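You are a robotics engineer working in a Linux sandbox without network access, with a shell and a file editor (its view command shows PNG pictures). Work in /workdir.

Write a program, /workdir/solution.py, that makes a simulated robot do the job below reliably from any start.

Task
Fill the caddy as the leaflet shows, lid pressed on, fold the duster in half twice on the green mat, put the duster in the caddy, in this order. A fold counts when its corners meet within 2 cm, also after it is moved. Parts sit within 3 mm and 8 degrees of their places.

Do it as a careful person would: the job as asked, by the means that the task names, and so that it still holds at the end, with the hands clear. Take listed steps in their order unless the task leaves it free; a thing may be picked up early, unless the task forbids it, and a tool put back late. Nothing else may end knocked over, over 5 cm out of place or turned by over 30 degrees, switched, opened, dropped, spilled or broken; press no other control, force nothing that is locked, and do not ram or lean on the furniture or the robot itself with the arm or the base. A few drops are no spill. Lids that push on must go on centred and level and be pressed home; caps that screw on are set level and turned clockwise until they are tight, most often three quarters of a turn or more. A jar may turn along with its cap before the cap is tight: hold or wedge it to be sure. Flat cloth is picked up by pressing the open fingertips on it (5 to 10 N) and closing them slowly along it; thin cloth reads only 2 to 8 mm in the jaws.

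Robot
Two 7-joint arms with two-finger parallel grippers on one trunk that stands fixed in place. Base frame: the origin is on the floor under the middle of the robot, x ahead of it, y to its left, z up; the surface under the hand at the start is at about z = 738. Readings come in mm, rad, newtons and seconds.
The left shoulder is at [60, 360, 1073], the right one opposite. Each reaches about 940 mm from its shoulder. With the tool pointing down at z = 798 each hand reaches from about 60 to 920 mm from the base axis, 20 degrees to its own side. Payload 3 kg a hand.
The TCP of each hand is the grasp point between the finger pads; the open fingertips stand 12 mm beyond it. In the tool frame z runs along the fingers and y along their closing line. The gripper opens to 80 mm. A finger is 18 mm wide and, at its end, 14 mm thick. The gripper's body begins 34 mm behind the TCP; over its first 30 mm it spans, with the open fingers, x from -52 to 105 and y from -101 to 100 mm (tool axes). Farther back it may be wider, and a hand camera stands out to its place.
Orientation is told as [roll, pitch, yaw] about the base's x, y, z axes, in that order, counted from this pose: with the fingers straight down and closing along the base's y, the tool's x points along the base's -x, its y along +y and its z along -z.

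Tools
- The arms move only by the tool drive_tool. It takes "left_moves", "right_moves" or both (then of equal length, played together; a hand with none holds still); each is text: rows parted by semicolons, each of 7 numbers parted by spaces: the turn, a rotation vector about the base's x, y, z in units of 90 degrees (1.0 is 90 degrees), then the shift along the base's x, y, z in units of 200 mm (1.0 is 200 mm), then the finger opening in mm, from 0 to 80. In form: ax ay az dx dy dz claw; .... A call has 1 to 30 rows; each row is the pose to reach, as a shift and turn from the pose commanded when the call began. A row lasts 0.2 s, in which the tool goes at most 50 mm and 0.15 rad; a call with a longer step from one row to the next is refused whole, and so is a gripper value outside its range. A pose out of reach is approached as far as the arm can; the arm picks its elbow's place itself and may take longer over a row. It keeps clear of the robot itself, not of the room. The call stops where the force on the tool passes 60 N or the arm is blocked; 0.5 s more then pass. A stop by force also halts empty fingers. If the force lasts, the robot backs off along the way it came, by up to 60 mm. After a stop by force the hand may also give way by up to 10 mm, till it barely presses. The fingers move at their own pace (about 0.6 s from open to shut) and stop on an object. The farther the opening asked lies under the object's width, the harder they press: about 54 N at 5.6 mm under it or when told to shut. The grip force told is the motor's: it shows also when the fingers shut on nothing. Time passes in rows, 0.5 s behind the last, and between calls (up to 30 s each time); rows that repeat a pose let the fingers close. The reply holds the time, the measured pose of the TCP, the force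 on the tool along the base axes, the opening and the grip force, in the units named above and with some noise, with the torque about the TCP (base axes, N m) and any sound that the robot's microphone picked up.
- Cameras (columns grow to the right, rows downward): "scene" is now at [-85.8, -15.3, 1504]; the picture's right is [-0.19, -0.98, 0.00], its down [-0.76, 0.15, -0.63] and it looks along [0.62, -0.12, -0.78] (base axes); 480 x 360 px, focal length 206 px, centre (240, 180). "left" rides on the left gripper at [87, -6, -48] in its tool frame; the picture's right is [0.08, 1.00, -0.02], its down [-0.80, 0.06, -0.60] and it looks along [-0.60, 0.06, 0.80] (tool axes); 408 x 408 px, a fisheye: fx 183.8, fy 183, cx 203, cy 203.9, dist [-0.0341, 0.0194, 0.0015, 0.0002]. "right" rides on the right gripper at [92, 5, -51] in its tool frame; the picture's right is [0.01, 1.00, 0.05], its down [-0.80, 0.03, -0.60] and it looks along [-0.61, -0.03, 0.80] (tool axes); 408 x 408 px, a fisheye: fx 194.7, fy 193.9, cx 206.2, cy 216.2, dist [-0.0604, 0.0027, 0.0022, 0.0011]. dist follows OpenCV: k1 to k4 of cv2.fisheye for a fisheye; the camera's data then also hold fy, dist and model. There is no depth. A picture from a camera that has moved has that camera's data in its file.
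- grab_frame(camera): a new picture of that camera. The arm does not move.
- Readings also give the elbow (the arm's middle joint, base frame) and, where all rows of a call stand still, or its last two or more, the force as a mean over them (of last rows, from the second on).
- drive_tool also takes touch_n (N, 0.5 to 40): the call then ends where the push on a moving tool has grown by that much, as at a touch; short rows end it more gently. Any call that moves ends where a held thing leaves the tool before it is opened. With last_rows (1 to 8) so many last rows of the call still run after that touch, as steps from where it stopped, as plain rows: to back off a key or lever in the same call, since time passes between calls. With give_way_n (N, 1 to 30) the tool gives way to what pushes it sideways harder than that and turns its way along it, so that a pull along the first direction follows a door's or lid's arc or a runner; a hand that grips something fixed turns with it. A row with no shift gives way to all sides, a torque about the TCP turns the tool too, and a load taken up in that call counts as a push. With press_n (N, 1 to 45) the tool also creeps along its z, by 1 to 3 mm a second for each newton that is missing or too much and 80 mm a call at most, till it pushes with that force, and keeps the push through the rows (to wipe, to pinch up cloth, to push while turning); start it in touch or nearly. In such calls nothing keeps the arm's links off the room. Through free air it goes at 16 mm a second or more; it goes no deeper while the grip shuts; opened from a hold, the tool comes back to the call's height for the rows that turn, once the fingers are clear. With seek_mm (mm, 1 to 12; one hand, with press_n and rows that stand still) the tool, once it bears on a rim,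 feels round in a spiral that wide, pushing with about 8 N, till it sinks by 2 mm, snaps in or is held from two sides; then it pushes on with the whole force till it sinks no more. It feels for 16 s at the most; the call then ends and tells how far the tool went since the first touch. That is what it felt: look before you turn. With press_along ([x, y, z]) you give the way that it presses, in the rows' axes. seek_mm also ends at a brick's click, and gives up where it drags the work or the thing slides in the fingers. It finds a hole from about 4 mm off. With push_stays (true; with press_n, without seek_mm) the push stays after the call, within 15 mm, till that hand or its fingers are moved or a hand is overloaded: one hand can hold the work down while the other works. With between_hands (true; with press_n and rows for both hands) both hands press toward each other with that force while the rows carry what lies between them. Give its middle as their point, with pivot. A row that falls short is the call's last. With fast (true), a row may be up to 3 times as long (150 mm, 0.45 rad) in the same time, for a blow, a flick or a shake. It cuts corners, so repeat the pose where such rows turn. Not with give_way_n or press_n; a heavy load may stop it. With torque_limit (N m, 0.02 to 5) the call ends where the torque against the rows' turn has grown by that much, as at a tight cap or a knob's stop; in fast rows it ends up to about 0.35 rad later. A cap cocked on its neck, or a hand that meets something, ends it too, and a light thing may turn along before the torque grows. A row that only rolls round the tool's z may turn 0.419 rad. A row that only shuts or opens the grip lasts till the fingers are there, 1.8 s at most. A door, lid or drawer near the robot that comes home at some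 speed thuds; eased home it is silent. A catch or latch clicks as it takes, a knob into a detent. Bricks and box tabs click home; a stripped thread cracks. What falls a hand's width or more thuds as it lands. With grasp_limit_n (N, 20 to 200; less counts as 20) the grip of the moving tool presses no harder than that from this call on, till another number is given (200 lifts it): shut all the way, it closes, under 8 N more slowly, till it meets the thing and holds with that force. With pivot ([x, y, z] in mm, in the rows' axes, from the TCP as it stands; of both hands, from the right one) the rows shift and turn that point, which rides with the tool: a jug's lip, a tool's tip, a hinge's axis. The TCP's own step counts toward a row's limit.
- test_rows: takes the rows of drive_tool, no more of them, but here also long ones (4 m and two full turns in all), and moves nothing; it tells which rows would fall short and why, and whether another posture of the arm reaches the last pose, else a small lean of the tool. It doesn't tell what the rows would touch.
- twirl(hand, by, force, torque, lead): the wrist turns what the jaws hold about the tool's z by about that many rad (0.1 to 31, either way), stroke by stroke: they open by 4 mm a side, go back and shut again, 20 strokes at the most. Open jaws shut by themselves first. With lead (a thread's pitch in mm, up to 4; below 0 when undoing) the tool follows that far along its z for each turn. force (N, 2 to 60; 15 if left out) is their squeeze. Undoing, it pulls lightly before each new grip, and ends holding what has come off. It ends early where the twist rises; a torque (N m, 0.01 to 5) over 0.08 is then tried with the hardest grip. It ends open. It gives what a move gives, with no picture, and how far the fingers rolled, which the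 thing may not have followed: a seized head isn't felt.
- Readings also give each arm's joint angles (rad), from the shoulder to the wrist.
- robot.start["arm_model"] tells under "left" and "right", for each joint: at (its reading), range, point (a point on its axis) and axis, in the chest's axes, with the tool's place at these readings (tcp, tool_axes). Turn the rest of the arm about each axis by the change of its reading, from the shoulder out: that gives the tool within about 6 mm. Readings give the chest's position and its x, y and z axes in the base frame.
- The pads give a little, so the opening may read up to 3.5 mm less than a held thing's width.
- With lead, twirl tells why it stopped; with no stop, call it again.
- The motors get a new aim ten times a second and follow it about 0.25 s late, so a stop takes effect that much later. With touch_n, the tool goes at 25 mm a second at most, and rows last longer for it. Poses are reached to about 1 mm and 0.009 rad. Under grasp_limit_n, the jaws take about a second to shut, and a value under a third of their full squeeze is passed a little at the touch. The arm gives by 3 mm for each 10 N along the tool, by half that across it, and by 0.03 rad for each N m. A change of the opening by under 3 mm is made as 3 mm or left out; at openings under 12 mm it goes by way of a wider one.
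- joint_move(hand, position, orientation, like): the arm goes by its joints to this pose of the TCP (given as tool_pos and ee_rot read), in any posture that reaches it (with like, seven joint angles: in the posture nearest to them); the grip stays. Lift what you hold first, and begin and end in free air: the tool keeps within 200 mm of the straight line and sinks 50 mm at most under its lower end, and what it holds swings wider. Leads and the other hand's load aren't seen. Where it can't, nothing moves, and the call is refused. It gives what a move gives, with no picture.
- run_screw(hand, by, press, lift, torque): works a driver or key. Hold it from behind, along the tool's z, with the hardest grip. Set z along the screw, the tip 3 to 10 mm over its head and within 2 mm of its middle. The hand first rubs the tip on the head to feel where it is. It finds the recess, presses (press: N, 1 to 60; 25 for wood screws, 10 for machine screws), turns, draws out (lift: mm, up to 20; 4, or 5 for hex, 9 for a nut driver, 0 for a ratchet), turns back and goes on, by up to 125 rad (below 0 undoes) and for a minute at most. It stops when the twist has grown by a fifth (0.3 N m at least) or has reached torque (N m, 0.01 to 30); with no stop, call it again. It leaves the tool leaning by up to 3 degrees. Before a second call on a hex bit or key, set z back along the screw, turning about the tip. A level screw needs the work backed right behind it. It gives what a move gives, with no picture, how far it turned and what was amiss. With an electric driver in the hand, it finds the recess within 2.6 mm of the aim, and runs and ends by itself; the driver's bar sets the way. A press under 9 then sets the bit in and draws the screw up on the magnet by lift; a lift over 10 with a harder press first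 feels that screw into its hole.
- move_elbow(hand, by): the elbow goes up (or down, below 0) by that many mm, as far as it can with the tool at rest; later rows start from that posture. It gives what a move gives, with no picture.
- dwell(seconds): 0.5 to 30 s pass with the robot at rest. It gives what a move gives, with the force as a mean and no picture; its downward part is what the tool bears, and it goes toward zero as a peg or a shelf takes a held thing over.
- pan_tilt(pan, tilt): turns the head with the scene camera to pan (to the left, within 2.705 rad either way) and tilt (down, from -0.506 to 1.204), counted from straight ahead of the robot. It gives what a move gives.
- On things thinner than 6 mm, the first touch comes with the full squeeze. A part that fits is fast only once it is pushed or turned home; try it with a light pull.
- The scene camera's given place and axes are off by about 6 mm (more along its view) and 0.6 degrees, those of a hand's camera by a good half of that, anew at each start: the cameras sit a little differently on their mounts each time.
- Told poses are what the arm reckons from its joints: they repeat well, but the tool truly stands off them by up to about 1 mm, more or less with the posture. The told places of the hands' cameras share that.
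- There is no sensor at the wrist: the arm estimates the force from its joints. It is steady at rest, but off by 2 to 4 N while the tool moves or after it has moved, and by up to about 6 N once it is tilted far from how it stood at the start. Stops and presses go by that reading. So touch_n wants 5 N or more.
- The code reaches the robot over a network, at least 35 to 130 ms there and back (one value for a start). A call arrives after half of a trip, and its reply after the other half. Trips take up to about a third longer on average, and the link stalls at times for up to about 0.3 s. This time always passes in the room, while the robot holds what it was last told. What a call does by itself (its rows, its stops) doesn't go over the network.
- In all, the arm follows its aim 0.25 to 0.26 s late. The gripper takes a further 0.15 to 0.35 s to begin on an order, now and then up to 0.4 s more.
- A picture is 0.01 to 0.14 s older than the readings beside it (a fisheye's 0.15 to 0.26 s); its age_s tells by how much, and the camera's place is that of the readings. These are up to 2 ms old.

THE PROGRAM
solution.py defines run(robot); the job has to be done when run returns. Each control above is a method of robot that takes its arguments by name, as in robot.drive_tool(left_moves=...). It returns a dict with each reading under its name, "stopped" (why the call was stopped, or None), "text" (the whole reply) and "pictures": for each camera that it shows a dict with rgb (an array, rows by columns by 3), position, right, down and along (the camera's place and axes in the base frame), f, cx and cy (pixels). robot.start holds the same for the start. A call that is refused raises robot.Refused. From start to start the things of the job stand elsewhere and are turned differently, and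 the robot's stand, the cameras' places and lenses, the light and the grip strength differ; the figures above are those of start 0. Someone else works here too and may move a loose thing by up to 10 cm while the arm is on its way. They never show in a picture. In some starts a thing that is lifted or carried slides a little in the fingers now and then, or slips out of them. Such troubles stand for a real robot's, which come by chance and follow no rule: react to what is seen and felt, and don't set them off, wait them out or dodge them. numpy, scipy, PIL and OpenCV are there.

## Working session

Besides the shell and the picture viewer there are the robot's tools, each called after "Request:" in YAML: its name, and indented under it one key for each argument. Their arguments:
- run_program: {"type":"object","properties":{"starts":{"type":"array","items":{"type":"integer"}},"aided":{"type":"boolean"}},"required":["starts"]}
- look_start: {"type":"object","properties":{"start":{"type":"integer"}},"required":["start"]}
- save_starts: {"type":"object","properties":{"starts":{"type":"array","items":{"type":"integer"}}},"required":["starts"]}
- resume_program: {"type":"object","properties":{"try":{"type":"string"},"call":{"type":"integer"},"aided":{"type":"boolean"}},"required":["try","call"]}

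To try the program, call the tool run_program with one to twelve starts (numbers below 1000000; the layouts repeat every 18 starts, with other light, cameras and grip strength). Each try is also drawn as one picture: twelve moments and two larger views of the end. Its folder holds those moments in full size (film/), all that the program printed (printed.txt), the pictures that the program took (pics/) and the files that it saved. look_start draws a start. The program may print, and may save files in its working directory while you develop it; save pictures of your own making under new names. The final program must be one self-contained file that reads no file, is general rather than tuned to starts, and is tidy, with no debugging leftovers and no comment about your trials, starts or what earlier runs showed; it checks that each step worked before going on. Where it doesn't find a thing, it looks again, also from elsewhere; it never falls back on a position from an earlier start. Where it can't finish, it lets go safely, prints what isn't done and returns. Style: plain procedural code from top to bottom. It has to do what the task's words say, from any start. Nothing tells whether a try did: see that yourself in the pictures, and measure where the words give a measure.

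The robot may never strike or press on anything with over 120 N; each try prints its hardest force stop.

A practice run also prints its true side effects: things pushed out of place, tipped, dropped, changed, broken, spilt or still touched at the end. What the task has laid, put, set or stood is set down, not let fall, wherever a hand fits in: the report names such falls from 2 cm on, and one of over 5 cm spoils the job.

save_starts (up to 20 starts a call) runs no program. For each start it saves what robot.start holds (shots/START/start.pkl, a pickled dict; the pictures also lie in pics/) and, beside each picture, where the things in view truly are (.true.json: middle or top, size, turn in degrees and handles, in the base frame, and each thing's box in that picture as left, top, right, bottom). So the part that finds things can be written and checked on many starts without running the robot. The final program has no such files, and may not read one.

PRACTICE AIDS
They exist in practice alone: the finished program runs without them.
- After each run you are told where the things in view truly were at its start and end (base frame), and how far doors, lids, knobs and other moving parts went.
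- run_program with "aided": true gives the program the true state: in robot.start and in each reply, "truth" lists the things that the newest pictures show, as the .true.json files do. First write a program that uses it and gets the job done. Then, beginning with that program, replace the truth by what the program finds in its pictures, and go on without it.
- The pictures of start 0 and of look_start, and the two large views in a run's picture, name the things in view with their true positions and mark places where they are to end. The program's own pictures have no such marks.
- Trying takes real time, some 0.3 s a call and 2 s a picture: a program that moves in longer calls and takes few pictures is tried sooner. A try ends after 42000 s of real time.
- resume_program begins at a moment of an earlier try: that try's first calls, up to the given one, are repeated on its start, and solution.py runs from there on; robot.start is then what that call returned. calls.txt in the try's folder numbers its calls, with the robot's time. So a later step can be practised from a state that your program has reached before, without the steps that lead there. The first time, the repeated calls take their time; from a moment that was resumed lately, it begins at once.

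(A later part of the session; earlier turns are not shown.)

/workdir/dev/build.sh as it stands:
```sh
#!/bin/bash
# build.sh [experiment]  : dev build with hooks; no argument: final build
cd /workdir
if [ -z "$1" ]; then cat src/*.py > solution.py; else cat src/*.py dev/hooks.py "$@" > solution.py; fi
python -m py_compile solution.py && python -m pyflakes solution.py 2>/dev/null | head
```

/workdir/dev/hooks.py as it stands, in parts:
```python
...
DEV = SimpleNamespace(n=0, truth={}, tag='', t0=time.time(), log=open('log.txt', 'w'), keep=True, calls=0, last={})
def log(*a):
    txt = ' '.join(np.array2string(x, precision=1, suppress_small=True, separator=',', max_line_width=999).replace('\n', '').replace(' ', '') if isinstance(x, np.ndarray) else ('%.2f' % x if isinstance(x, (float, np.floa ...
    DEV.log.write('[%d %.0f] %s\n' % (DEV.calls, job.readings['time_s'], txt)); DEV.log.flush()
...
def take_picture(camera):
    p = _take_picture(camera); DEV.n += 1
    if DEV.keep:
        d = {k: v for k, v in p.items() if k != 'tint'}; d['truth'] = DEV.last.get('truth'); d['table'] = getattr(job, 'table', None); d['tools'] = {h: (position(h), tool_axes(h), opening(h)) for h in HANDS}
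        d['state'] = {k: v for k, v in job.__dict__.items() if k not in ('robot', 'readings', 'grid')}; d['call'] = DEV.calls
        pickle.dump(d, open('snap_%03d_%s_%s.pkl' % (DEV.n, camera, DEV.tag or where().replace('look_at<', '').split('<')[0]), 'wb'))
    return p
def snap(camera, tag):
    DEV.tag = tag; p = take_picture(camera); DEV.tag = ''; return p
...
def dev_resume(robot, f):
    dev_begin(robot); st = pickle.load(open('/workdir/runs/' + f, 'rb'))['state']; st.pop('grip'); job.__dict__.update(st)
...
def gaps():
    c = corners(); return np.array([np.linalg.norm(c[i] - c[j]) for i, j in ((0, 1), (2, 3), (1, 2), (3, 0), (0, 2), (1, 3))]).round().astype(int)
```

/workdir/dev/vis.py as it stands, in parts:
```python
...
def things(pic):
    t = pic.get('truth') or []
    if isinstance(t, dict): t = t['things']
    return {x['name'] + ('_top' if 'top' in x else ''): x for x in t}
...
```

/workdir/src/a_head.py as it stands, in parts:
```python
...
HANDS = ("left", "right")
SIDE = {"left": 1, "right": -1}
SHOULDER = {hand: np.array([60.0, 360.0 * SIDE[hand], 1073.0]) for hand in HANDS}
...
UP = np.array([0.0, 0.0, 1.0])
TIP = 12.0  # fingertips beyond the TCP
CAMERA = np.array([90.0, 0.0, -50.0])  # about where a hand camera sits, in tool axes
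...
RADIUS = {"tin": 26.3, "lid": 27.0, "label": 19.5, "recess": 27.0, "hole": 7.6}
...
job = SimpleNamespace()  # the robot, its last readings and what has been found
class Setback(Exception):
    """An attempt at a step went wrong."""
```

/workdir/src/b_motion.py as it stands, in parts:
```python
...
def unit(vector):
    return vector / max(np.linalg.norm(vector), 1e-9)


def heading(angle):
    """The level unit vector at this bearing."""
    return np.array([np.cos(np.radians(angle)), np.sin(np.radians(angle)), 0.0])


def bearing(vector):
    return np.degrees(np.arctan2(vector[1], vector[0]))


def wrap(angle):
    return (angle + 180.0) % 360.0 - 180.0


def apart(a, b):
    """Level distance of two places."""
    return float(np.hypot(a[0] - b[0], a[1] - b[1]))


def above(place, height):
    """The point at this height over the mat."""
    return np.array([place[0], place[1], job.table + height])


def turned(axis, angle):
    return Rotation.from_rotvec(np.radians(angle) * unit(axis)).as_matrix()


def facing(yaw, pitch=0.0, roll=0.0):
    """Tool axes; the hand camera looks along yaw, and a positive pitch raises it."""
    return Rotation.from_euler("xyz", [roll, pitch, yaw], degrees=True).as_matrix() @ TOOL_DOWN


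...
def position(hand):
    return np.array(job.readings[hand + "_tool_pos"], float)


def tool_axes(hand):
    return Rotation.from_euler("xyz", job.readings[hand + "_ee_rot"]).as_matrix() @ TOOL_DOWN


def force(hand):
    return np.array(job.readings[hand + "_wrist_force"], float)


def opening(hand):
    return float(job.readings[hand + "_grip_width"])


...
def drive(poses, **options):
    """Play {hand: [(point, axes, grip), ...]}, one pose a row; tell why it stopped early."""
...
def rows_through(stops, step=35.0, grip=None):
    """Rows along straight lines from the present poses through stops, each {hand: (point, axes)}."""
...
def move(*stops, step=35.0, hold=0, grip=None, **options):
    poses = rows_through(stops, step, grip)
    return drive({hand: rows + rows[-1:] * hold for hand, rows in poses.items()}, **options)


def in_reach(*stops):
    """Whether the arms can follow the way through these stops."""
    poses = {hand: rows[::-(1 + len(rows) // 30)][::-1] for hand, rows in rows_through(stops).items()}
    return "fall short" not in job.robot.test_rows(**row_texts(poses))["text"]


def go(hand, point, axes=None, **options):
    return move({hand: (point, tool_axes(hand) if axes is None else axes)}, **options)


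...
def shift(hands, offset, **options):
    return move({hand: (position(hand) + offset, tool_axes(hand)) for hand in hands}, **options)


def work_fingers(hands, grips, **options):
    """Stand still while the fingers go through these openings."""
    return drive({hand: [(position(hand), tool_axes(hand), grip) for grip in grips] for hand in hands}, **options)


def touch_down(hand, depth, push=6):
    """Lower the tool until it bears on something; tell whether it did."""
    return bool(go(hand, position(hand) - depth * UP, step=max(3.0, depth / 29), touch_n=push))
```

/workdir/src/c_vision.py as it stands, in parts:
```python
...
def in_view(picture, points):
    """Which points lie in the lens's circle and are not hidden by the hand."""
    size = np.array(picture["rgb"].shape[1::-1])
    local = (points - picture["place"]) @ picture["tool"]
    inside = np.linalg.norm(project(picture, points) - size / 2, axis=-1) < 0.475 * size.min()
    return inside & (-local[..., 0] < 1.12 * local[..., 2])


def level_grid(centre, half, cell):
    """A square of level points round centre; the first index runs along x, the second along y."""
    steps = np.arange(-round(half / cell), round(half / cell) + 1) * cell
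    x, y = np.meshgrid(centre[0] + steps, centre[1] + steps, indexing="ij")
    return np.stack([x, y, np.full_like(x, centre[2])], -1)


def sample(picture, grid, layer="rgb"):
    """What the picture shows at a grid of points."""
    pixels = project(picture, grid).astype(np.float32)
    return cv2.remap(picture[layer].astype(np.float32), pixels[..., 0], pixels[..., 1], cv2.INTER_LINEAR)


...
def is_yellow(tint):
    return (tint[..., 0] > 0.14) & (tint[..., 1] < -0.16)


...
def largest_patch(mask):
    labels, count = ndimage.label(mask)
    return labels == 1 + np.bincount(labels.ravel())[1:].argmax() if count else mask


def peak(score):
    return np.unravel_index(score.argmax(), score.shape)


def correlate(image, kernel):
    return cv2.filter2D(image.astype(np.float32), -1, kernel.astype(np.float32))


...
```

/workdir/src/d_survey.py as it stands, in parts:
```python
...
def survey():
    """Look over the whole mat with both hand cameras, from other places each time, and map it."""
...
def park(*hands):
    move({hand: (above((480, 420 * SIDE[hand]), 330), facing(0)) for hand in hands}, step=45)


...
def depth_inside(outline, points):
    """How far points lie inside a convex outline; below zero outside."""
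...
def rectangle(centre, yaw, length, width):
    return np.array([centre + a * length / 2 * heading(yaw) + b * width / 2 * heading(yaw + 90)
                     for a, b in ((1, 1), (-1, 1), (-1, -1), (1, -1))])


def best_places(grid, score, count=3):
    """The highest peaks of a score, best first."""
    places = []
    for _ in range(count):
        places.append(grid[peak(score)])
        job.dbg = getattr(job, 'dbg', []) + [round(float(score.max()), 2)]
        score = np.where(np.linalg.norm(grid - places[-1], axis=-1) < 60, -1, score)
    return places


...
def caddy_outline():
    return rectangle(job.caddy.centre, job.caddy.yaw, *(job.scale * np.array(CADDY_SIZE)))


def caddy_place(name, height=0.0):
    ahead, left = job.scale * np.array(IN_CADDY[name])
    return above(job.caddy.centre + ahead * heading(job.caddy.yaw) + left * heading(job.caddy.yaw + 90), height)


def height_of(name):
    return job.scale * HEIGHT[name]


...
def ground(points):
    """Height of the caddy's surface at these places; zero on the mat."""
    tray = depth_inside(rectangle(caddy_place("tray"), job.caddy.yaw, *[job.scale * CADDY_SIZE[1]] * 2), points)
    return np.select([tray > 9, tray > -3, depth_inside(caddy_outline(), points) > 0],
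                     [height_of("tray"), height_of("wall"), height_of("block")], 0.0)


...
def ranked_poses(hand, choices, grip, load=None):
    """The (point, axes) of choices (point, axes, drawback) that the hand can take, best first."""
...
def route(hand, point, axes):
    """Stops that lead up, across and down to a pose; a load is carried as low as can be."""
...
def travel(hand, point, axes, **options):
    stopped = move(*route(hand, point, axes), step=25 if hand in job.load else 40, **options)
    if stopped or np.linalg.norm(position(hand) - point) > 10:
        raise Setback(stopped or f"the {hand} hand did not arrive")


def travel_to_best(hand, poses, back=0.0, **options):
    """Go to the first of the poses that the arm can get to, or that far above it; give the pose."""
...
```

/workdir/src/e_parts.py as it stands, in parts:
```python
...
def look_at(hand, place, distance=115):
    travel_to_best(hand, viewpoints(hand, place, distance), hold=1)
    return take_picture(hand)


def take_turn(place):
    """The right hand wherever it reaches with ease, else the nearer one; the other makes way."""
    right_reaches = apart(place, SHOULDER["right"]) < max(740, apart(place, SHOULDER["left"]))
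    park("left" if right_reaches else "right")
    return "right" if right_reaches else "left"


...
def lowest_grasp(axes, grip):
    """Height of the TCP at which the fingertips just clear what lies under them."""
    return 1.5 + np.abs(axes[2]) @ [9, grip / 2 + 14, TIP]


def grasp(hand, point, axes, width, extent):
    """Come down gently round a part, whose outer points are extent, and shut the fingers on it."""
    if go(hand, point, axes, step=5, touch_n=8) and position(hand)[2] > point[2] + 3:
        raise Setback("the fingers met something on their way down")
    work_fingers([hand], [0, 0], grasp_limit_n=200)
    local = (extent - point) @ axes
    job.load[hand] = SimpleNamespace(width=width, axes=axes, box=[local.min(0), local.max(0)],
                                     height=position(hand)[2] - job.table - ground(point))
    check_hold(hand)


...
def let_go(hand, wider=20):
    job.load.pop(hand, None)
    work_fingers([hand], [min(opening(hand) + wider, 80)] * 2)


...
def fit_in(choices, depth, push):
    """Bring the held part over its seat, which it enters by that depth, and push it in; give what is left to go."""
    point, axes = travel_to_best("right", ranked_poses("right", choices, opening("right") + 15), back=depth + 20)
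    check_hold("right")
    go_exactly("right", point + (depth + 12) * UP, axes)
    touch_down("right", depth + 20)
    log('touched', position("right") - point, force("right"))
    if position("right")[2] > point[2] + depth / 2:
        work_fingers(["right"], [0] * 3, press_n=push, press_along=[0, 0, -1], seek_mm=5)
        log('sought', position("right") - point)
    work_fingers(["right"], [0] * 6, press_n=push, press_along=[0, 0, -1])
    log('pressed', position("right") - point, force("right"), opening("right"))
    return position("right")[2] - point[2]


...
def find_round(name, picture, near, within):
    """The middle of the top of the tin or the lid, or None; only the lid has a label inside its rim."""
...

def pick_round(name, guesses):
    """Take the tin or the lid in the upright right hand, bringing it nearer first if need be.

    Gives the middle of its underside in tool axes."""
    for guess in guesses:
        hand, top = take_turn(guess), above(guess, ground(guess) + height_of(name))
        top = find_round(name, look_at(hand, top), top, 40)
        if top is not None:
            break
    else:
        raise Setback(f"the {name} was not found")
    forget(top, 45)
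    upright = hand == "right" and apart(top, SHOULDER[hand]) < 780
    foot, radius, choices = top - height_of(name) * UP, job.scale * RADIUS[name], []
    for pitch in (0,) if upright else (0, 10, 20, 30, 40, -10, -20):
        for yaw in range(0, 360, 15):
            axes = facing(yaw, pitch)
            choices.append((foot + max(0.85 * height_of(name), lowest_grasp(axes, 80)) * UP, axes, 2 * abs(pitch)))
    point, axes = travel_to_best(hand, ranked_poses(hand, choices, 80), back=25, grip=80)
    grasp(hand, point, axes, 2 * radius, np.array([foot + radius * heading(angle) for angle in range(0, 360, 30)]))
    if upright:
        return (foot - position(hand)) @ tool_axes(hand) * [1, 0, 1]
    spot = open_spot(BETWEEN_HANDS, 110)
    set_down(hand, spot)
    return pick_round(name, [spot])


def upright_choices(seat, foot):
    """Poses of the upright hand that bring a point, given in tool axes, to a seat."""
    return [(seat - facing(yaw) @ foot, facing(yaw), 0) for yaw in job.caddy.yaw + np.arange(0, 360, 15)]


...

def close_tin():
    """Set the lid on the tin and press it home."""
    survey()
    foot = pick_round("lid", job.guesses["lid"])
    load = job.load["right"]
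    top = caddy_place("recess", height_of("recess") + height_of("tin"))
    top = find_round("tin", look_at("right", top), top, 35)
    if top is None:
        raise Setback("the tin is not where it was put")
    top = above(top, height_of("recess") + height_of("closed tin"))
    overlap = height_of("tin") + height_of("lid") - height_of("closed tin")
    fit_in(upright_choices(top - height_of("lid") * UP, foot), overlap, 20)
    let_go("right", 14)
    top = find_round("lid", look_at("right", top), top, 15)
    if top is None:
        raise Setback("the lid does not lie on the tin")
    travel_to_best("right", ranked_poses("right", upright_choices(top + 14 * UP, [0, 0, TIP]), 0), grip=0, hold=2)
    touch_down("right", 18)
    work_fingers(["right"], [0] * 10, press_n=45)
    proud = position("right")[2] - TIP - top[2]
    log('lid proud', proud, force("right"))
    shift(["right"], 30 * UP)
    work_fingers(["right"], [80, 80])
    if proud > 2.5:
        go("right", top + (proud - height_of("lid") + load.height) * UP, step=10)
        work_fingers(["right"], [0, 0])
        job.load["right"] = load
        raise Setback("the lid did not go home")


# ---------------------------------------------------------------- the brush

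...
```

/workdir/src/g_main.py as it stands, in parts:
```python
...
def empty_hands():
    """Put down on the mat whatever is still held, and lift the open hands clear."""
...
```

```bash
cd /workdir; python - <<'EOF'
import re
def sub(f,a,b):
    s=open(f).read(); assert a in s,(f,a); open(f,'w').write(s.replace(a,b))
sub('src/d_survey.py','''    stopped = move(*route(hand, point, axes), step=25 if hand in job.load else 40, **options)
    if stopped or np.linalg.norm(position(hand) - point) > 10:
        raise Setback(stopped or f"the {hand} hand did not arrive")
''','''    arrive(*route(hand, point, axes), step=25 if hand in job.load else 40, **options)
''')
sub('src/d_survey.py','''        job.dbg = getattr(job, 'dbg', []) + [round(float(score.max()), 2)]
''','')
sub('src/b_motion.py','''def in_reach(*stops):''','''def arrive(*stops, **options):
    """Move through the stops, and make sure that the hands got to the last one."""
    def miss():
        return max(np.linalg.norm(position(hand) - point) for hand, (point, _) in stops[-1].items())

    stopped = move(*stops, **options)
    if not stopped and miss() > 5:
        stopped = move(stops[-1], **options)
    if stopped or miss() > 10:
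        raise Setback(stopped or "a hand did not get to its place")


def in_reach(*stops):''')
sub('src/b_motion.py','''touch_n=push))

''','''touch_n=push))


def press_down(hand, push):
    """Push slowly on what lies under the tool until it bears this force; tell whether it did."""
    return bool(go(hand, position(hand) - (8 + 0.7 * push) * UP, step=1.5, touch_n=push))

''')
sub('src/e_parts.py','''        work_fingers(["right"], [0] * 3, press_n=push, press_along=[0, 0, -1], seek_mm=5)''','''        work_fingers(["right"], [0] * 3, press_n=12, press_along=[0, 0, -1], seek_mm=5)''')
sub('src/e_parts.py','''    work_fingers(["right"], [0] * 6, press_n=push, press_along=[0, 0, -1])''','''    press_down("right", push)''')
s=open('src/e_parts.py').read()
a=s.index('def close_tin():'); b=s.index('# ---------------------------------------------------------------- the brush')
s=s[:a]+'''def set_lid():
    """Set the lid on the tin."""
    survey()
    foot = pick_round("lid", job.guesses["lid"])
    expected = caddy_place("recess", height_of("recess") + height_of("tin"))
    top = find_round("tin", look_at("right", expected), expected, 35)
    if top is None:
        raise Setback("the tin is not where it was put")
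    job.caddy.centre = job.caddy.centre + top - expected
    overlap = height_of("tin") + height_of("lid") - height_of("closed tin")
    fit_in(upright_choices(top - overlap * UP, foot), overlap, 20)
    let_go("right", 14)
    shift(["right"], 50 * UP)


def lid_on_tin():
    """The middle of the lid's top if it lies on the tin, else None."""
    top = caddy_place("recess", height_of("recess") + height_of("closed tin"))
    return find_round("lid", look_at("right", top), top, 20)


def close_tin():
    """Put the lid on the tin and press it home."""
    if lid_on_tin() is None:
        set_lid()
    top = lid_on_tin()
    if top is None:
        raise Setback("the lid does not lie on the tin")
    travel_to_best("right", ranked_poses("right", upright_choices(top + 14 * UP, [0, 0, TIP]), 0), grip=0, hold=2)
    touch_down("right", 18)
    press_down("right", 40)
    proud = position("right")[2] - TIP - top[2]
    log('lid proud', proud, force("right"))
    shift(["right"], 30 * UP)
    work_fingers(["right"], [80, 80])
    if proud > 2.5:
        foot, axes = top + (proud - height_of("lid")) * UP, tool_axes("right")
        grasp("right", foot + lowest_grasp(axes, 80) * UP, axes, 2 * job.scale * RADIUS["lid"], rim("lid", foot))
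        raise Setback("the lid did not go home")


'''+s[b:]
s=s.replace('''np.array([foot + radius * heading(angle) for angle in range(0, 360, 30)]))''','''rim(name, foot))''').replace('2 * radius, rim','2 * job.scale * RADIUS[name], rim').replace('foot, radius, choices = top - height_of(name) * UP, job.scale * RADIUS[name], []','foot, choices = top - height_of(name) * UP, []')
s=s.replace('''def pick_round(name, guesses):''','''def rim(name, middle):
    return np.array([middle + job.scale * RADIUS[name] * heading(angle) for angle in range(0, 360, 30)])


def pick_round(name, guesses):''')
s=s.replace('height=position(hand)[2] - job.table - ground(point))','height=position(hand)[2] - extent[:, 2].min())')
open('src/e_parts.py','w').write(s)
EOF
cat > src/f_cloth.py <<'EOF'
# ---------------------------------------------------------------- seeing the duster

def choose_bench():
    """Choose the stretch of the mat's front edge behind which the duster is folded."""
    middle = job.mat.mean(0)
    front = min((job.mat + np.roll(job.mat, 1, axis=0)) / 2, key=lambda side: unit(side - middle)[0])
    job.ahead = bearing(middle - front)
    left = heading(job.ahead + 90)

    def merit(spot):
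        reach = max(apart(spot + 290 * heading(job.ahead) + 135 * SIDE[hand] * left, SHOULDER[hand]) for hand in HANDS)
        return 2 * min(np.abs((caddy_outline() - spot) @ left).min(), 260) - reach

    job.edge = max((front + offset * left for offset in range(-240, 241, 10)), key=merit)


def bench(ahead, left=0.0, height=0.0):
    """A point told from the middle of the chosen stretch of the mat's front edge."""
    return above(job.edge + ahead * heading(job.ahead) + left * heading(job.ahead + 90), height)


def trace_duster(picture, near):
    """The duster's shape on a grid round a place, or None if it is not wholly in the picture."""
    grid = level_grid(near, 280, 1)
    tint, seen = sample(picture, grid, "tint"), in_view(picture, grid)
    usable = seen & (depth_inside(caddy_outline(), grid) < -25) & (depth_inside(job.mat, grid) > -10)
    rough = largest_patch(ndimage.binary_opening(is_yellow(tint) & usable, iterations=3))
    if rough.sum() < 90 ** 2:
        return None
    yellowness = tint[..., 0] - tint[..., 1]
    mask = (yellowness > 0.5 * np.median(yellowness[rough])) & ndimage.binary_dilation(rough, iterations=8)
    mask = ndimage.binary_fill_holes(largest_patch(ndimage.binary_opening(mask)))
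    if (mask & ~ndimage.binary_erosion(seen, iterations=4)).any():
        return None
    cells = cv2.findContours(mask.astype(np.uint8), cv2.RETR_EXTERNAL, cv2.CHAIN_APPROX_NONE)[0][0][:, 0, ::-1]
    outline = grid[tuple(cells.T)]
    centre, size, yaw = cv2.minAreaRect(outline[:, :2].astype(np.float32))
    return SimpleNamespace(grid=grid, mask=mask, cells=cells, outline=outline, area=int(mask.sum()),
                           centre=above(centre, 0), length=max(size), width=min(size), yaw=yaw + 90 * (size[1] > size[0]))


def see_duster(near, height=330):
    """Look down on the duster; if it is not near this place, search the mat for it."""
    for searched in (False, True):
        hand = take_turn(near)
        axes = facing(job.ahead, 10)
        arrive(*route(hand, above(near, height) - axes @ CAMERA, axes), step=45, hold=1, grip=80)
        duster = trace_duster(take_picture(hand), above(near, 2))
        if duster:
            return duster
        if not searched:
            survey()
            near, height = job.things["duster"].mean(0) if len(job.things["duster"]) else bench(170), 400
    raise Setback("the duster was not found")


def duster_tips(duster):
    """Where the outline juts out: the place, the way inward and how much of a disc round it is cloth."""
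    disc = np.linalg.norm(level_grid(np.zeros(3), 40, 1), axis=-1) < 40
    cover = correlate(duster.mask, disc / disc.sum())[tuple(duster.cells.T)]
    cover = ndimage.gaussian_filter1d(cover, 1, mode="wrap")
    cloth, tips = duster.grid[duster.mask], []
    for index in np.flatnonzero((cover == ndimage.minimum_filter1d(cover, 55, mode="wrap")) & (cover < 0.44)):
        place = duster.outline[index]
        inward = unit(cloth[np.linalg.norm(cloth - place, axis=1) < 45].mean(0) - place)
        tips.append(SimpleNamespace(place=place, inward=inward, cover=cover[index]))
    return tips


def lies_flat(duster):
    """Whether the duster shows as a whole square with four clean corners."""
    corners = rectangle(duster.centre, duster.yaw, duster.length, duster.width)
    lacking = max(np.linalg.norm(duster.outline - corner, axis=1).min() for corner in corners)
    return duster.width > max(255, 0.95 * duster.length) and duster.area > 0.95 * duster.length * duster.width and lacking < 14


# ---------------------------------------------------------------- handling cloth

def slide_duster(duster, goal, turn):
    """Press the open fingers on the middle of the duster, and slide and turn it on the mat."""
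    cloth = duster.grid[ndimage.distance_transform_edt(duster.mask) > 25]
    start = min(cloth[::7], key=lambda point, middle=duster.grid[duster.mask].mean(0): apart(point, middle))
    end = goal + turned(UP, turn) @ (start - duster.centre)
    hand = take_turn(start)
    yaw = bearing(start - SHOULDER[hand]) - 45 * SIDE[hand] - turn / 2
    travel(hand, above(start, 50), facing(yaw), grip=60)
    touch_down(hand, 42, 6)
    height = position(hand)[2] - job.table
    log('slide', hand, height, force(hand), turn)
    go(hand, above(end, height), facing(yaw + turn), step=20, press_n=4)
    shift([hand], 70 * UP)


def pinch_place(duster, tip, yaw, grip):
    """The place nearest to a tip where both fingers of a hand with this yaw stand on the cloth."""
    across = np.round(grip / 2 * heading(yaw + 90)[:2]).astype(int)
    fits = ndimage.distance_transform_edt(duster.mask) > 12
    fits &= np.roll(duster.mask, across, (0, 1)) & np.roll(duster.mask, -across, (0, 1))
    return duster.grid[peak(fits * 1000 - np.linalg.norm(duster.grid - tip, axis=-1))]


def holds_cloth(hand):
    return 0.7 < opening(hand) < 15


def pinch_with_both(poses, grip):
    """Press both hands' open fingertips on the cloth at {hand: (place, axes)} and shut them."""
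    outward = heading(bearing(poses["left"][0] - poses["right"][0]))
    stops = [{hand: (above(place + spread * SIDE[hand] * outward, height), axes) for hand, (place, axes) in poses.items()}
             for spread, height in ((max(0, 130 - apart(poses["left"][0], poses["right"][0]) / 2), 130), (0, 65), (0, 18))]
    arrive(*stops[:2], step=45, grip=grip)
    arrive(stops[2], step=25)
    work_fingers(HANDS, [grip] * 4 + [0] * 2, press_n=10, grasp_limit_n=45)
    trace('pinched', opening('left'), opening('right'))
    if not all(holds_cloth(hand) for hand in HANDS):
        let_cloth_go(HANDS, grip)
        raise Setback("a hand did not get hold of the duster")


def let_cloth_go(hands, grip):
    """Open the fingers while they bear lightly on the cloth, which smooths out the pinch, and lift them."""
    work_fingers(hands, [0] * 3 + [grip] * 2, press_n=5)
    shift(hands, 70 * UP)


def hold_across(ahead, height, span=None, lean=0.0):
    """Poses in which both hands hold their line parallel to the mat's front edge, leaning ahead by that much."""
    line = position("left") - position("right")
    span, turn = span or np.linalg.norm(line), turned(UP, job.ahead + 90 - bearing(line))
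    return {hand: (bench(ahead, SIDE[hand] * span / 2, height), turned(heading(job.ahead + 90), lean) @ turn @ tool_axes(hand))
            for hand in HANDS}


def carry_with_both(*stops, **options):
    arrive(*stops, **options)
    if not all(holds_cloth(hand) for hand in HANDS):
        raise Setback("the duster slipped out of a hand")


# ---------------------------------------------------------------- spreading the duster

def best_tips(duster):
    """The two tips most likely to be neighbouring corners; seen from the cloth, the first is the left one."""
    pairs, tips = [], duster_tips(duster)
    for left in tips:
        for right in tips:
            span = apart(left.place, right.place)
            if 140 < span < 330:
                outward = bearing(left.place - right.place) - 90
                bulge = ((duster.outline - left.place) @ heading(outward)).max()
                blunt = max(left.cover, 0.25) + max(right.cover, 0.25)
                pairs.append((0.1 * span - 400 * blunt - 0.5 * bulge - 0.05 * abs(wrap(outward - job.ahead)), left, right))
    if not pairs:
        raise Setback("the duster shows no corners")
    return max(pairs, key=lambda pair: pair[0])[1:]


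def shake_out(duster, left, right):
    """Lift the duster by two tips, draw them apart, and pull it back onto the mat over the front edge."""
    line = bearing(left.place - right.place)
    slack = np.interp(apart(left.place, right.place), [140, 190, 230, 260], [0, 15, 32, 60])
    poses = {}
    for hand, tip in zip(HANDS, (left, right)):
        square = line + 90 + 90 * SIDE[hand]
        yaw = square + np.clip(wrap(bearing(tip.inward) - square), -slack, slack)
        poses[hand] = (pinch_place(duster, tip.place, yaw, 44), facing(yaw))
    pinch_with_both(poses, 44)
    lifted = {hand: (above(position(hand), 200), tool_axes(hand)) for hand in HANDS}
    carry_with_both(lifted, hold_across(120, 330))
    move(hold_across(120, 330, span=440), step=10, touch_n=6)
    span = apart(position("left"), position("right")) - 10
    trace('stretched', span, force('left'), force('right'))
    carry_with_both(hold_across(-35, 330, span), hold_across(-35, 190, span), hold_across(40, 50, span), hold_across(295, 19, span))
    trace('laid')
    let_cloth_go(HANDS, 44)


def spread_duster():
    """Lay the duster out flat on the bench; give its shape."""
    near, just_turned = bench(160), False
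    for _ in range(9):
        duster = see_duster(near)
        trace('seen', duster.area, duster.length, duster.width, pics=0)
        if lies_flat(duster):
            return duster
        left, right = best_tips(duster)
        turn = wrap(job.ahead + 90 - bearing(left.place - right.place))
        just_turned = not just_turned and (abs(turn) > 35 or apart(duster.centre, near) > 100)
        try:
            slide_duster(duster, near, turn) if just_turned else shake_out(duster, left, right)
        except Setback as setback:
            log('SETBACK', str(setback)[:80])
            empty_hands()
    raise Setback("the duster could not be spread out")


EOF
cat >> dev/hooks.py <<'EOF'
def trace(tag, *a, pics=1):
    if pics: snap('right', tag)
    if pics > 1: snap('left', tag)
    if 'duster' not in DEV.truth: return log(tag, *a)
    c = corners(); d = c - job.edge * [1, 1, 0]; b = np.c_[d @ heading(job.ahead), d @ heading(job.ahead + 90), c[:, 2]].round().astype(int)
    log(tag, *a, '|', b, DEV.truth['duster']['lies_open'], gaps()[:4])
EOF
cat > dev/x_cloth.py <<'EOF'
import glob
def run(robot):
    s = os.getcwd().split('start')[-1]
    dev_resume(robot, glob.glob(f'/workdir/runs/039_start{s}/snap*end.pkl')[0][14:])
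    try:
        survey(); choose_bench(); log('bench', job.edge, job.ahead)
        spread_duster()
    except Exception as e:
        log('CRASH', traceback.format_exc()[-400:])
    snap('right', 'end')
EOF
dev/build.sh dev/x_cloth.py; for s in 0 2 4 5 7 8 10 11 13 17; do echo -n "$s:"; tail -1 runs/039_start$s/calls.txt; done
```

```text
0:229 308.2 s grab_frame
2:192 266.3 s grab_frame
4:185 262.4 s grab_frame
5:230 334.1 s grab_frame
7:194 291.0 s grab_frame
8:230 322.2 s grab_frame
10:205 299.5 s grab_frame
11:197 286.1 s grab_frame
13:192 268.0 s grab_frame
17:254 346.1 s grab_frame
```

Request:
resume_program:
  try: "039_start4"
  call: 185
  aided: true

```text
start 4: the program ran to its end; ended at 570 s after 131 calls; force stops 0; side effects: none; picture: runs/046_start4/film.png
truly, at the start (base frame, mm): wax tin middle [678.0, -187.0, 757.0], turned 179.0 degrees; wax brush middle [609.0, 47.0, 746.0], turned 157.0 degrees; tin lid middle [693.0, -3.0, 742.0], turned -31.0 degrees; duster middle [422.0, -33.0, 752.0], its own corners [[473.0, 18.0, 737.0], [527.0, -35.0, 750.0], [360.0, -32.0, 737.0], [348.0, 37.0, 737.0]], 25% lying open; green mat top [592.0, -269.0, 736.0], turned -104.0 degrees; caddy top [427.0, -528.0, 742.0], turned -84.0 degrees; caddy middle [389.0, -532.0, 752.0], turned -84.0 degrees; ladder rung middle [320.0, -753.0, 836.0], turned -104.0 degrees; ladder rung middle [375.0, -767.0, 836.0], turned -104.0 degrees; ladder rung middle [265.0, -740.0, 836.0], turned -104.0 degrees; waxing caddy leaflet middle [817.0, -337.0, 863.0], turned -104.0 degrees
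truly, at the end (base frame, mm): wax tin middle [273.0, -498.0, 770.0], turned -159.0 degrees; duster middle [474.0, 14.0, 743.0], its own corners [[591.0, -137.0, 744.0], [636.0, 103.0, 773.0], [354.0, 74.0, 754.0], [315.0, -105.0, 738.0]], 76% lying open; green mat top [592.0, -269.0, 736.0], turned -104.0 degrees; caddy top [427.0, -529.0, 742.0], turned -84.0 degrees; waxing caddy leaflet middle [817.0, -337.0, 863.0], turned -104.0 degrees
```

```bash
cd /workdir; cat runs/046_start4/log.txt
```

```text
[11 273] bench [305.,49.3,736.1] -13.72
[14 280] seen 22944 205.24 162.12 | [[171,9,1],[236,-29,14],[73,-66,1],[45,-2,1]] 0.25 [77,70,168,126]
[17 290] slide right 18.70 [-3.,-0.9,3.7] -81.65
[22 298] seen 25590 220.47 180.95 | [[235,-39,1],[211,-114,17],[121,43,1],[172,98,1]] 0.28 [81,75,182,151]
[26 309] pinched 2.20 2.20 | [[226,-47,1],[199,-107,21],[122,45,1],[175,101,3]] 0.25 [69,77,172,157]
[29 317] stretched 334.94 [0.3,-0.1,1.3] [-0.9,0.4,1.2] | [[99,-21,144],[114,-187,336],[110,16,160],[126,187,319]] 0.22 [254,234,269,274]
[31 324] laid | [[113,-20,24],[287,-182,26],[118,18,10],[301,181,9]] 0.44 [238,245,263,276]
[36 336] seen 42421 402.85 197.52 | [[113,-20,24],[285,-197,18],[118,18,10],[291,189,2]] 0.47 [247,244,273,276]
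[39 344] slide right 14.40 [-0.5,0.,0.3] 136.66
[44 357] seen 41359 381.26 197.54 | [[241,-58,25],[245,192,16],[211,-83,12],[-31,-78,-13]] 0.48 [250,243,277,275]
[48 368] pinched 2.20 1.50 | [[248,-70,2],[264,174,17],[225,-67,1],[-18,-89,1]] 0.44 [246,245,245,267]
[52 375] stretched 212.53 [-0.5,-2.,0.1] [0.4,-0.4,-1.1] | [[137,-127,318],[155,134,332],[115,-114,277],[113,-68,63]] 0.16 [263,219,257,263]
[54 380] laid | [[315,-122,7],[332,129,25],[233,-119,8],[38,-128,3]] 0.52 [252,195,268,277]
[59 395] seen 47281 306.65 274.57 | [[320,-117,12],[315,150,19],[233,-118,9],[38,-128,3]] 0.54 [267,195,281,282]
[63 407] pinched 2.00 2.90 | [[317,-106,21],[319,117,46],[245,-112,3],[53,-126,3]] 0.45 [224,192,245,265]
[67 412] stretched 191.41 [-1.7,-3.2,2.2] [0.,1.,0.8] | [[131,-109,338],[142,113,360],[27,33,116],[60,-134,97]] 0.15 [223,171,281,252]
[69 418] laid | [[306,-105,25],[316,109,50],[53,54,12],[37,-126,2]] 0.68 [215,181,272,270]
[74 431] seen 69385 307.61 265.68 | [[316,-115,15],[321,140,29],[53,54,17],[29,-125,3]] 0.78 [255,181,282,287]
[78 442] pinched 2.00 2.90 | [[316,-114,3],[324,122,33],[52,51,16],[41,-131,2]] 0.71 [238,183,282,275]
[82 447] stretched 213.48 [-0.2,-4.1,1.2] [1.6,4.6,-1.5] | [[133,-124,321],[144,115,350],[32,35,129],[85,-123,85]] 0.16 [241,172,260,241]
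[84 454] laid | [[308,-119,8],[320,112,38],[48,47,15],[32,-135,2]] 0.71 [233,182,280,277]
[89 468] seen 70083 305.07 260.88 | [[313,-128,16],[325,116,33],[49,47,16],[29,-133,3]] 0.78 [245,181,285,284]
[93 480] pinched 2.00 2.90 | [[313,-127,2],[320,102,47],[53,39,16],[42,-143,2]] 0.72 [233,184,276,271]
[97 486] stretched 209.01 [-0.3,-5.4,0.8] [0.7,6.6,0.] | [[132,-122,319],[127,102,361],[51,88,94],[93,-141,85]] 0.13 [227,234,278,238]
[99 491] laid | [[309,-119,7],[307,101,53],[39,36,15],[35,-146,2]] 0.72 [225,183,279,276]
[104 506] seen 69184 314.87 256.81 | [[315,-118,5],[310,126,39],[40,35,15],[35,-146,3]] 0.77 [246,182,286,282]
[108 518] pinched 2.00 2.60 | [[312,-117,9],[310,114,47],[43,32,16],[52,-151,2]] 0.70 [233,184,281,262]
[111 523] stretched 201.62 [0.4,-5.,0.7] [-0.3,3.9,0.8] | [[140,-128,321],[131,101,359],[36,75,98],[105,-138,84]] 0.16 [232,224,279,240]
[113 529] laid | [[316,-124,13],[310,100,52],[45,27,17],[56,-155,2]] 0.70 [227,183,277,262]
[118 544] seen 69353 309.41 253.51 | [[324,-125,5],[319,115,35],[45,31,18],[42,-151,2]] 0.77 [242,183,287,283]
[122 555] pinched 2.00 2.40 | [[320,-125,13],[313,98,47],[48,28,17],[54,-155,1]] 0.70 [225,183,276,267]
[126 560] stretched 202.78 [-2.1,-4.6,1.4] [0.8,6.3,0.7] | [[138,-123,329],[128,99,363],[40,88,99],[100,-135,89]] 0.16 [225,231,278,243]
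[128 567] laid | [[313,-117,19],[306,97,54],[39,37,18],[48,-147,1]] 0.70 [217,185,275,267]
[130 570] CRASH Traceback (most recent call last):
  File "solution.py", line 1181, in run
    spread_duster()
    ~~~~~~~~~~~~~^^
  File "solution.py", line 1084, in spread_duster
    raise Setback("the duster could not be spread out")
<run_path>.Setback: the duster could not be spread out
```

```bash
cd /workdir; python dev/vis.py top /tmp/a.png 5 220 1.45 runs/046_start4/*see_duster.pkl; python dev/vis.py raw /tmp/b.png 5 150 1 $(ls runs/046_start4/*{stretched,laid}.pkl | sort | tail -10 | head -5); python -c "
import cv2,numpy as np
a,b=cv2.imread('/tmp/a.png'),cv2.imread('/tmp/b.png'); cv2.imwrite('/tmp/a.png',np.vstack([a[:,:1500],b]))"
```

```text
(no output)
```

View /tmp/a.png

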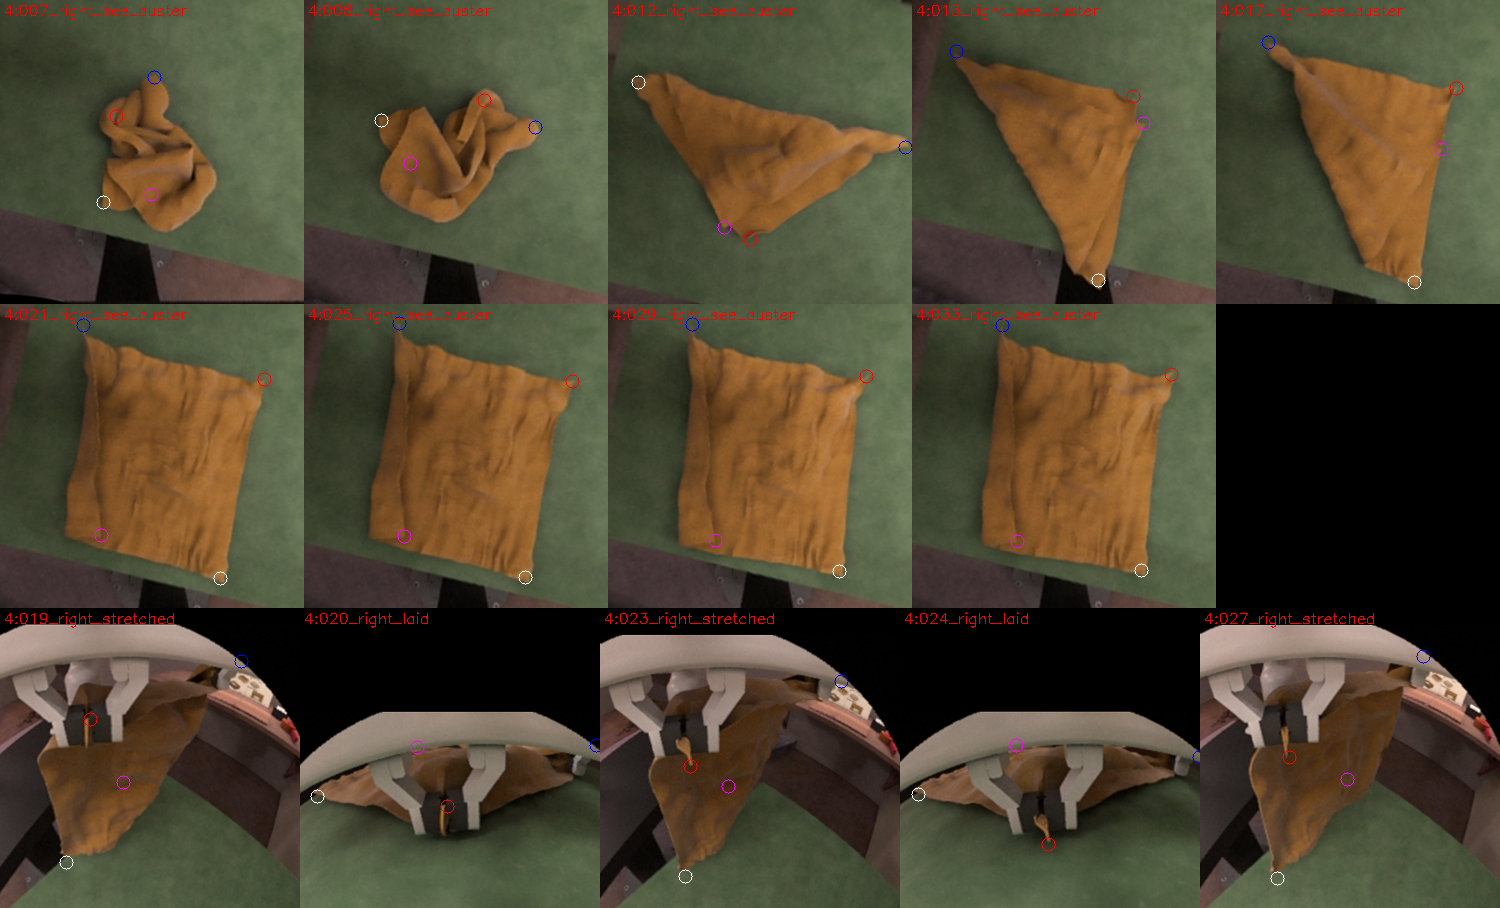

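```bash
cd /workdir; head -3 runs/046_start4/calls.txt; grep -n "431\.\|430\." runs/046_start4/calls.txt; cat > dev/x_try.py <<'EOF'
def stroke(pin, hand, a, b, press, grip=0):
    other = [h for h in HANDS if h != hand][0]; u = heading(bearing(b - a))
    ax = {hand: facing(bearing(pin - a)), other: facing(bearing(a - pin))}
    arrive({hand: (above(a + 40 * u, 110), ax[hand]), other: (above(pin - 40 * u, 110), ax[other])}, {hand: (above(a, 19), ax[hand]), other: (above(pin, 19), ax[other])}, grip=grip)
    work_fingers([other], [grip] * 4, press_n=20, push_stays=True)
    rows = rows_through([{hand: (above(b, 19), ax[hand])}], 12)[hand]
    drive({hand: [(position(hand), ax[hand], grip)] * 4 + rows}, press_n=press)
    log('stroked', force(hand), force(other), position(hand)[2] - job.table)
    shift([hand], 50 * UP); shift(HANDS, 50 * UP); trace('stroked', pics=2)
def run(robot):
    dev_resume(robot, '046_start4/snap_021_right_see_duster.pkl')
    trace('begin'); c = corners()
    park('right'); look_at('left', above(c[1], 10), 90)
    stroke(bench(170, -60), 'left', bench(225, 45), bench(350, 165), 4)
    stroke(bench(70, -70), 'left', bench(70, 66), bench(70, 170), 4)
    stroke(bench(170, 70), 'right', bench(235, -40), bench(345, -145), 4)
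    see_duster(bench(160))
EOF
dev/build.sh dev/x_try.py
```

```text
1 1.3 s drive_tool
2 3.9 s drive_tool
3 4.1 s grab_frame
258:258 431.2 s drive_tool
259:259 431.4 s grab_frame
```

Request:
resume_program:
  try: "046_start4"
  call: 259
  aided: true

```text
start 4: the program ran to its end; ended at 484 s after 29 calls; force stops 0; side effects: none; picture: runs/047_start4/film.png
truly, at the start (base frame, mm): wax tin middle [678.0, -187.0, 757.0], turned 179.0 degrees; wax brush middle [609.0, 47.0, 746.0], turned 157.0 degrees; tin lid middle [693.0, -3.0, 742.0], turned -31.0 degrees; duster middle [422.0, -33.0, 752.0], its own corners [[473.0, 18.0, 737.0], [527.0, -35.0, 750.0], [360.0, -32.0, 737.0], [348.0, 37.0, 737.0]], 25% lying open; green mat top [592.0, -269.0, 736.0], turned -104.0 degrees; caddy top [427.0, -528.0, 742.0], turned -84.0 degrees; caddy middle [389.0, -532.0, 752.0], turned -84.0 degrees; ladder rung middle [320.0, -753.0, 836.0], turned -104.0 degrees; ladder rung middle [375.0, -767.0, 836.0], turned -104.0 degrees; ladder rung middle [265.0, -740.0, 836.0], turned -104.0 degrees; waxing caddy leaflet middle [817.0, -337.0, 863.0], turned -104.0 degrees
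truly, at the end (base frame, mm): wax tin middle [273.0, -498.0, 770.0], turned -159.0 degrees; tin lid middle [273.0, -498.0, 789.0], turned 170.0 degrees; duster middle [507.0, 17.0, 740.0], its own corners [[611.0, -159.0, 747.0], [683.0, 98.0, 745.0], [410.0, 199.0, 737.0], [338.0, -83.0, 737.0]], 87% lying open; green mat top [592.0, -269.0, 736.0], turned -104.0 degrees; caddy top [427.0, -529.0, 742.0], turned -84.0 degrees
```

```bash
cd /workdir; cat runs/047_start4/log.txt; python dev/vis.py raw /tmp/a.png 4 170 0.9 $(ls runs/047_start4/snap* | tail -8)
```

```text
[1 431] begin | [[316,-115,15],[321,140,29],[53,54,17],[29,-125,3]] 0.78 [255,181,282,287]
[8 451] stroked [-2.9,-2.5,5.8] [-0.2,0.9,19.7] 13.80
[12 454] stroked | [[316,-107,15],[350,153,9],[66,173,1],[27,-112,2]] 0.89 [262,288,285,289]
[15 462] stroked [0.2,-1.5,4.2] [-4.3,-1.1,31.2] 14.10
[19 465] stroked | [[316,-103,15],[352,154,9],[67,183,1],[25,-104,1]] 0.88 [259,290,287,290]
[22 473] stroked [-3.7,2.4,2.5] [-1.4,-0.9,20.7] 13.70
[26 475] stroked | [[347,-130,11],[356,137,9],[66,170,1],[63,-121,1]] 0.87 [267,291,291,284]
```

View /tmp/a.png

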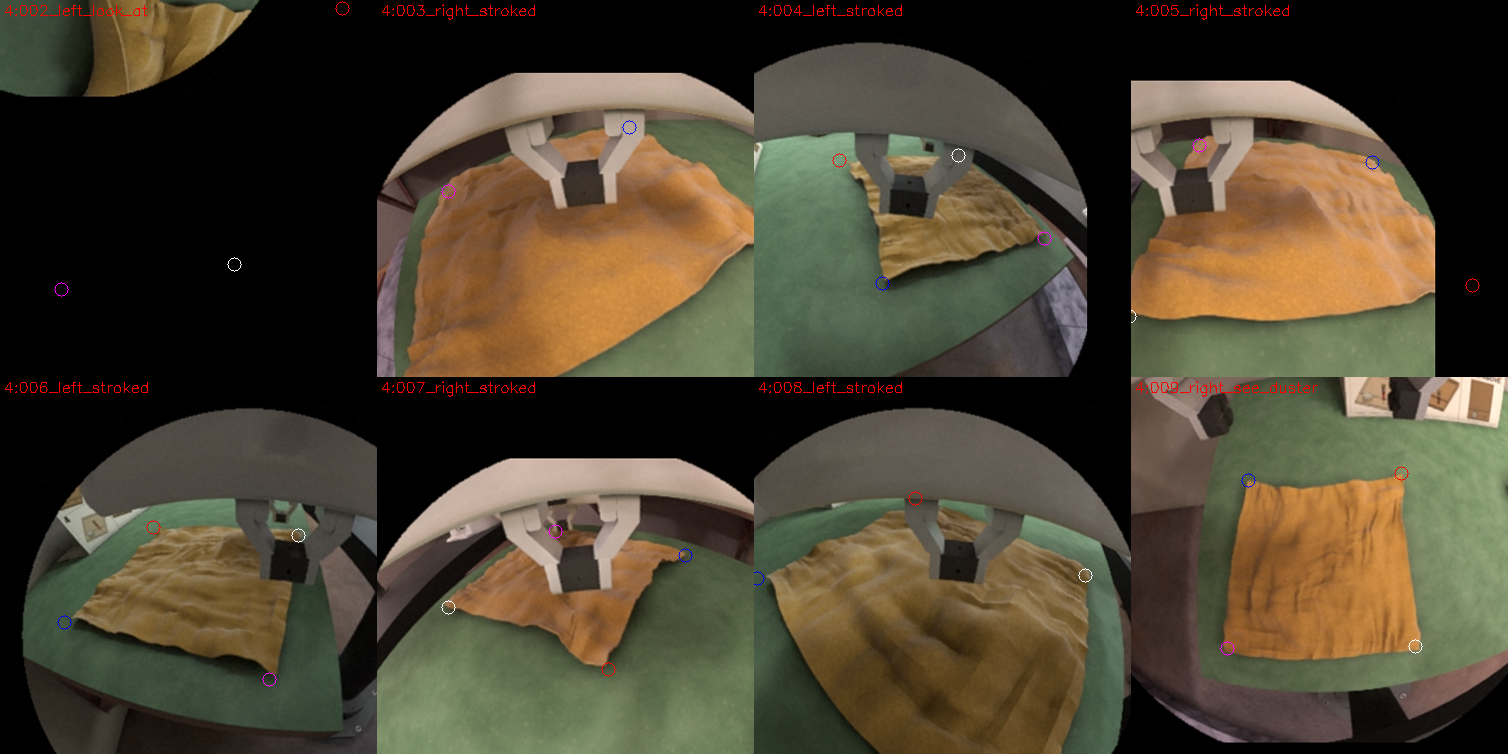

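```bash
cd /workdir; cat >> src/f_cloth.py <<'EOF'
# ---------------------------------------------------------------- folding the duster

def outer_corners(duster):
    """The outline's four corners as they lie on the bench: far left, near left, near right, far right."""
    yaw = job.ahead + wrap(4 * (duster.yaw - job.ahead)) / 4
    return np.array([duster.outline[(duster.outline @ heading(yaw + angle)).argmax()] for angle in (45, 135, 225, 315)])


def squared_up(duster, crease):
    """Turn the duster so that a crease of this bearing runs along the mat's front edge; give its shape."""
    turn = wrap(2 * (job.ahead + 90 - crease)) / 2
    if abs(turn) < 12 and apart(duster.centre, bench(170)) < 60:
        return duster
    slide_duster(duster, bench(170), turn)
    return see_duster(bench(170), 280)


def fold_across(duster, inset, lead):
    """Pinch up the duster's middle line, let its halves hang, and pull it back onto the mat doubled."""
    corners = outer_corners(duster)
    ends = {"left": corners[:2].mean(0), "right": corners[2:].mean(0)}
    line, poses = bearing(ends["left"] - ends["right"]), {}
    for hand in HANDS:
        outward = SIDE[hand] * heading(line)
        crossing = duster.outline[np.abs((duster.outline - ends[hand]) @ heading(line - 90) + lead) < 1]
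        end = max(crossing, key=lambda point: point @ outward)
        poses[hand] = (end - inset * outward, facing(bearing(-outward), -7))
    pinch_with_both(poses, 44)
    drop = apart(corners[0], corners[1]) / 2
    lifted = {hand: (above(position(hand), 100), tool_axes(hand)) for hand in HANDS}
    carry_with_both(lifted, hold_across(100, drop + 35), step=25, hold=2)
    trace('hang', pics=2)
    carry_with_both(hold_across(-35, drop + 35), hold_across(-35, 60), hold_across(10, 28, lean=8), hold_across(drop + 40, 22, lean=16), step=20)
    trace('laid', pics=2)
    work_fingers(HANDS, [25, 25])
    shift(HANDS, 70 * UP)
    trace('released', pics=2)


def fold_once(duster):
    corners = outer_corners(duster)
    sides = np.linalg.norm(corners - np.roll(corners, -1, axis=0), axis=1)
    crease = bearing(corners[:2].mean(0) - corners[2:].mean(0))
    if abs(sides[1] - sides[3]) > abs(sides[0] - sides[2]) + 4:
        crease += 90  # the two edges that come to lie on each other should be alike in length
    fold_across(squared_up(duster, crease), 14, 0)
    return see_duster(bench(120), 280)


def fold_again(duster):
    duster = squared_up(duster, duster.yaw + 90)
    trace('turned', pics=0)
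    fold_across(duster, 16, 0)
    return see_duster(bench(120), 200)


EOF
cat > dev/x_try.py <<'EOF'
def run(robot):
    dev_resume(robot, '046_start4/snap_021_right_see_duster.pkl')
    d = fold_once(see_duster(bench(200), 280)); log(d.length, d.width, d.area)
    d = fold_again(d); log(d.length, d.width, d.area)
EOF
dev/build.sh dev/x_try.py; tail -1 runs/047_start4/calls.txt
```

```text
288 484.2 s grab_frame
```

Request:
resume_program:
  try: "047_start4"
  call: 288
  aided: true

```text
start 4: the program ran to its end; ended at 610 s after 67 calls; force stops 0; side effects: none; picture: runs/048_start4/film.png
truly, at the start (base frame, mm): wax tin middle [678.0, -187.0, 757.0], turned 179.0 degrees; wax brush middle [609.0, 47.0, 746.0], turned 157.0 degrees; tin lid middle [693.0, -3.0, 742.0], turned -31.0 degrees; duster middle [422.0, -33.0, 752.0], its own corners [[473.0, 18.0, 737.0], [527.0, -35.0, 750.0], [360.0, -32.0, 737.0], [348.0, 37.0, 737.0]], 25% lying open; green mat top [592.0, -269.0, 736.0], turned -104.0 degrees; caddy top [427.0, -528.0, 742.0], turned -84.0 degrees; caddy middle [389.0, -532.0, 752.0], turned -84.0 degrees; ladder rung middle [320.0, -753.0, 836.0], turned -104.0 degrees; ladder rung middle [375.0, -767.0, 836.0], turned -104.0 degrees; ladder rung middle [265.0, -740.0, 836.0], turned -104.0 degrees; waxing caddy leaflet middle [817.0, -337.0, 863.0], turned -104.0 degrees
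truly, at the end (base frame, mm): wax tin middle [273.0, -498.0, 770.0], turned -159.0 degrees; tin lid middle [273.0, -498.0, 789.0], turned 170.0 degrees; duster middle [481.0, 12.0, 744.0], its own corners [[385.0, 107.0, 749.0], [398.0, 113.0, 739.0], [592.0, 77.0, 737.0], [570.0, 78.0, 743.0]], 40% lying open; green mat top [592.0, -269.0, 736.0], turned -104.0 degrees; caddy top [427.0, -529.0, 742.0], turned -84.0 degrees
```

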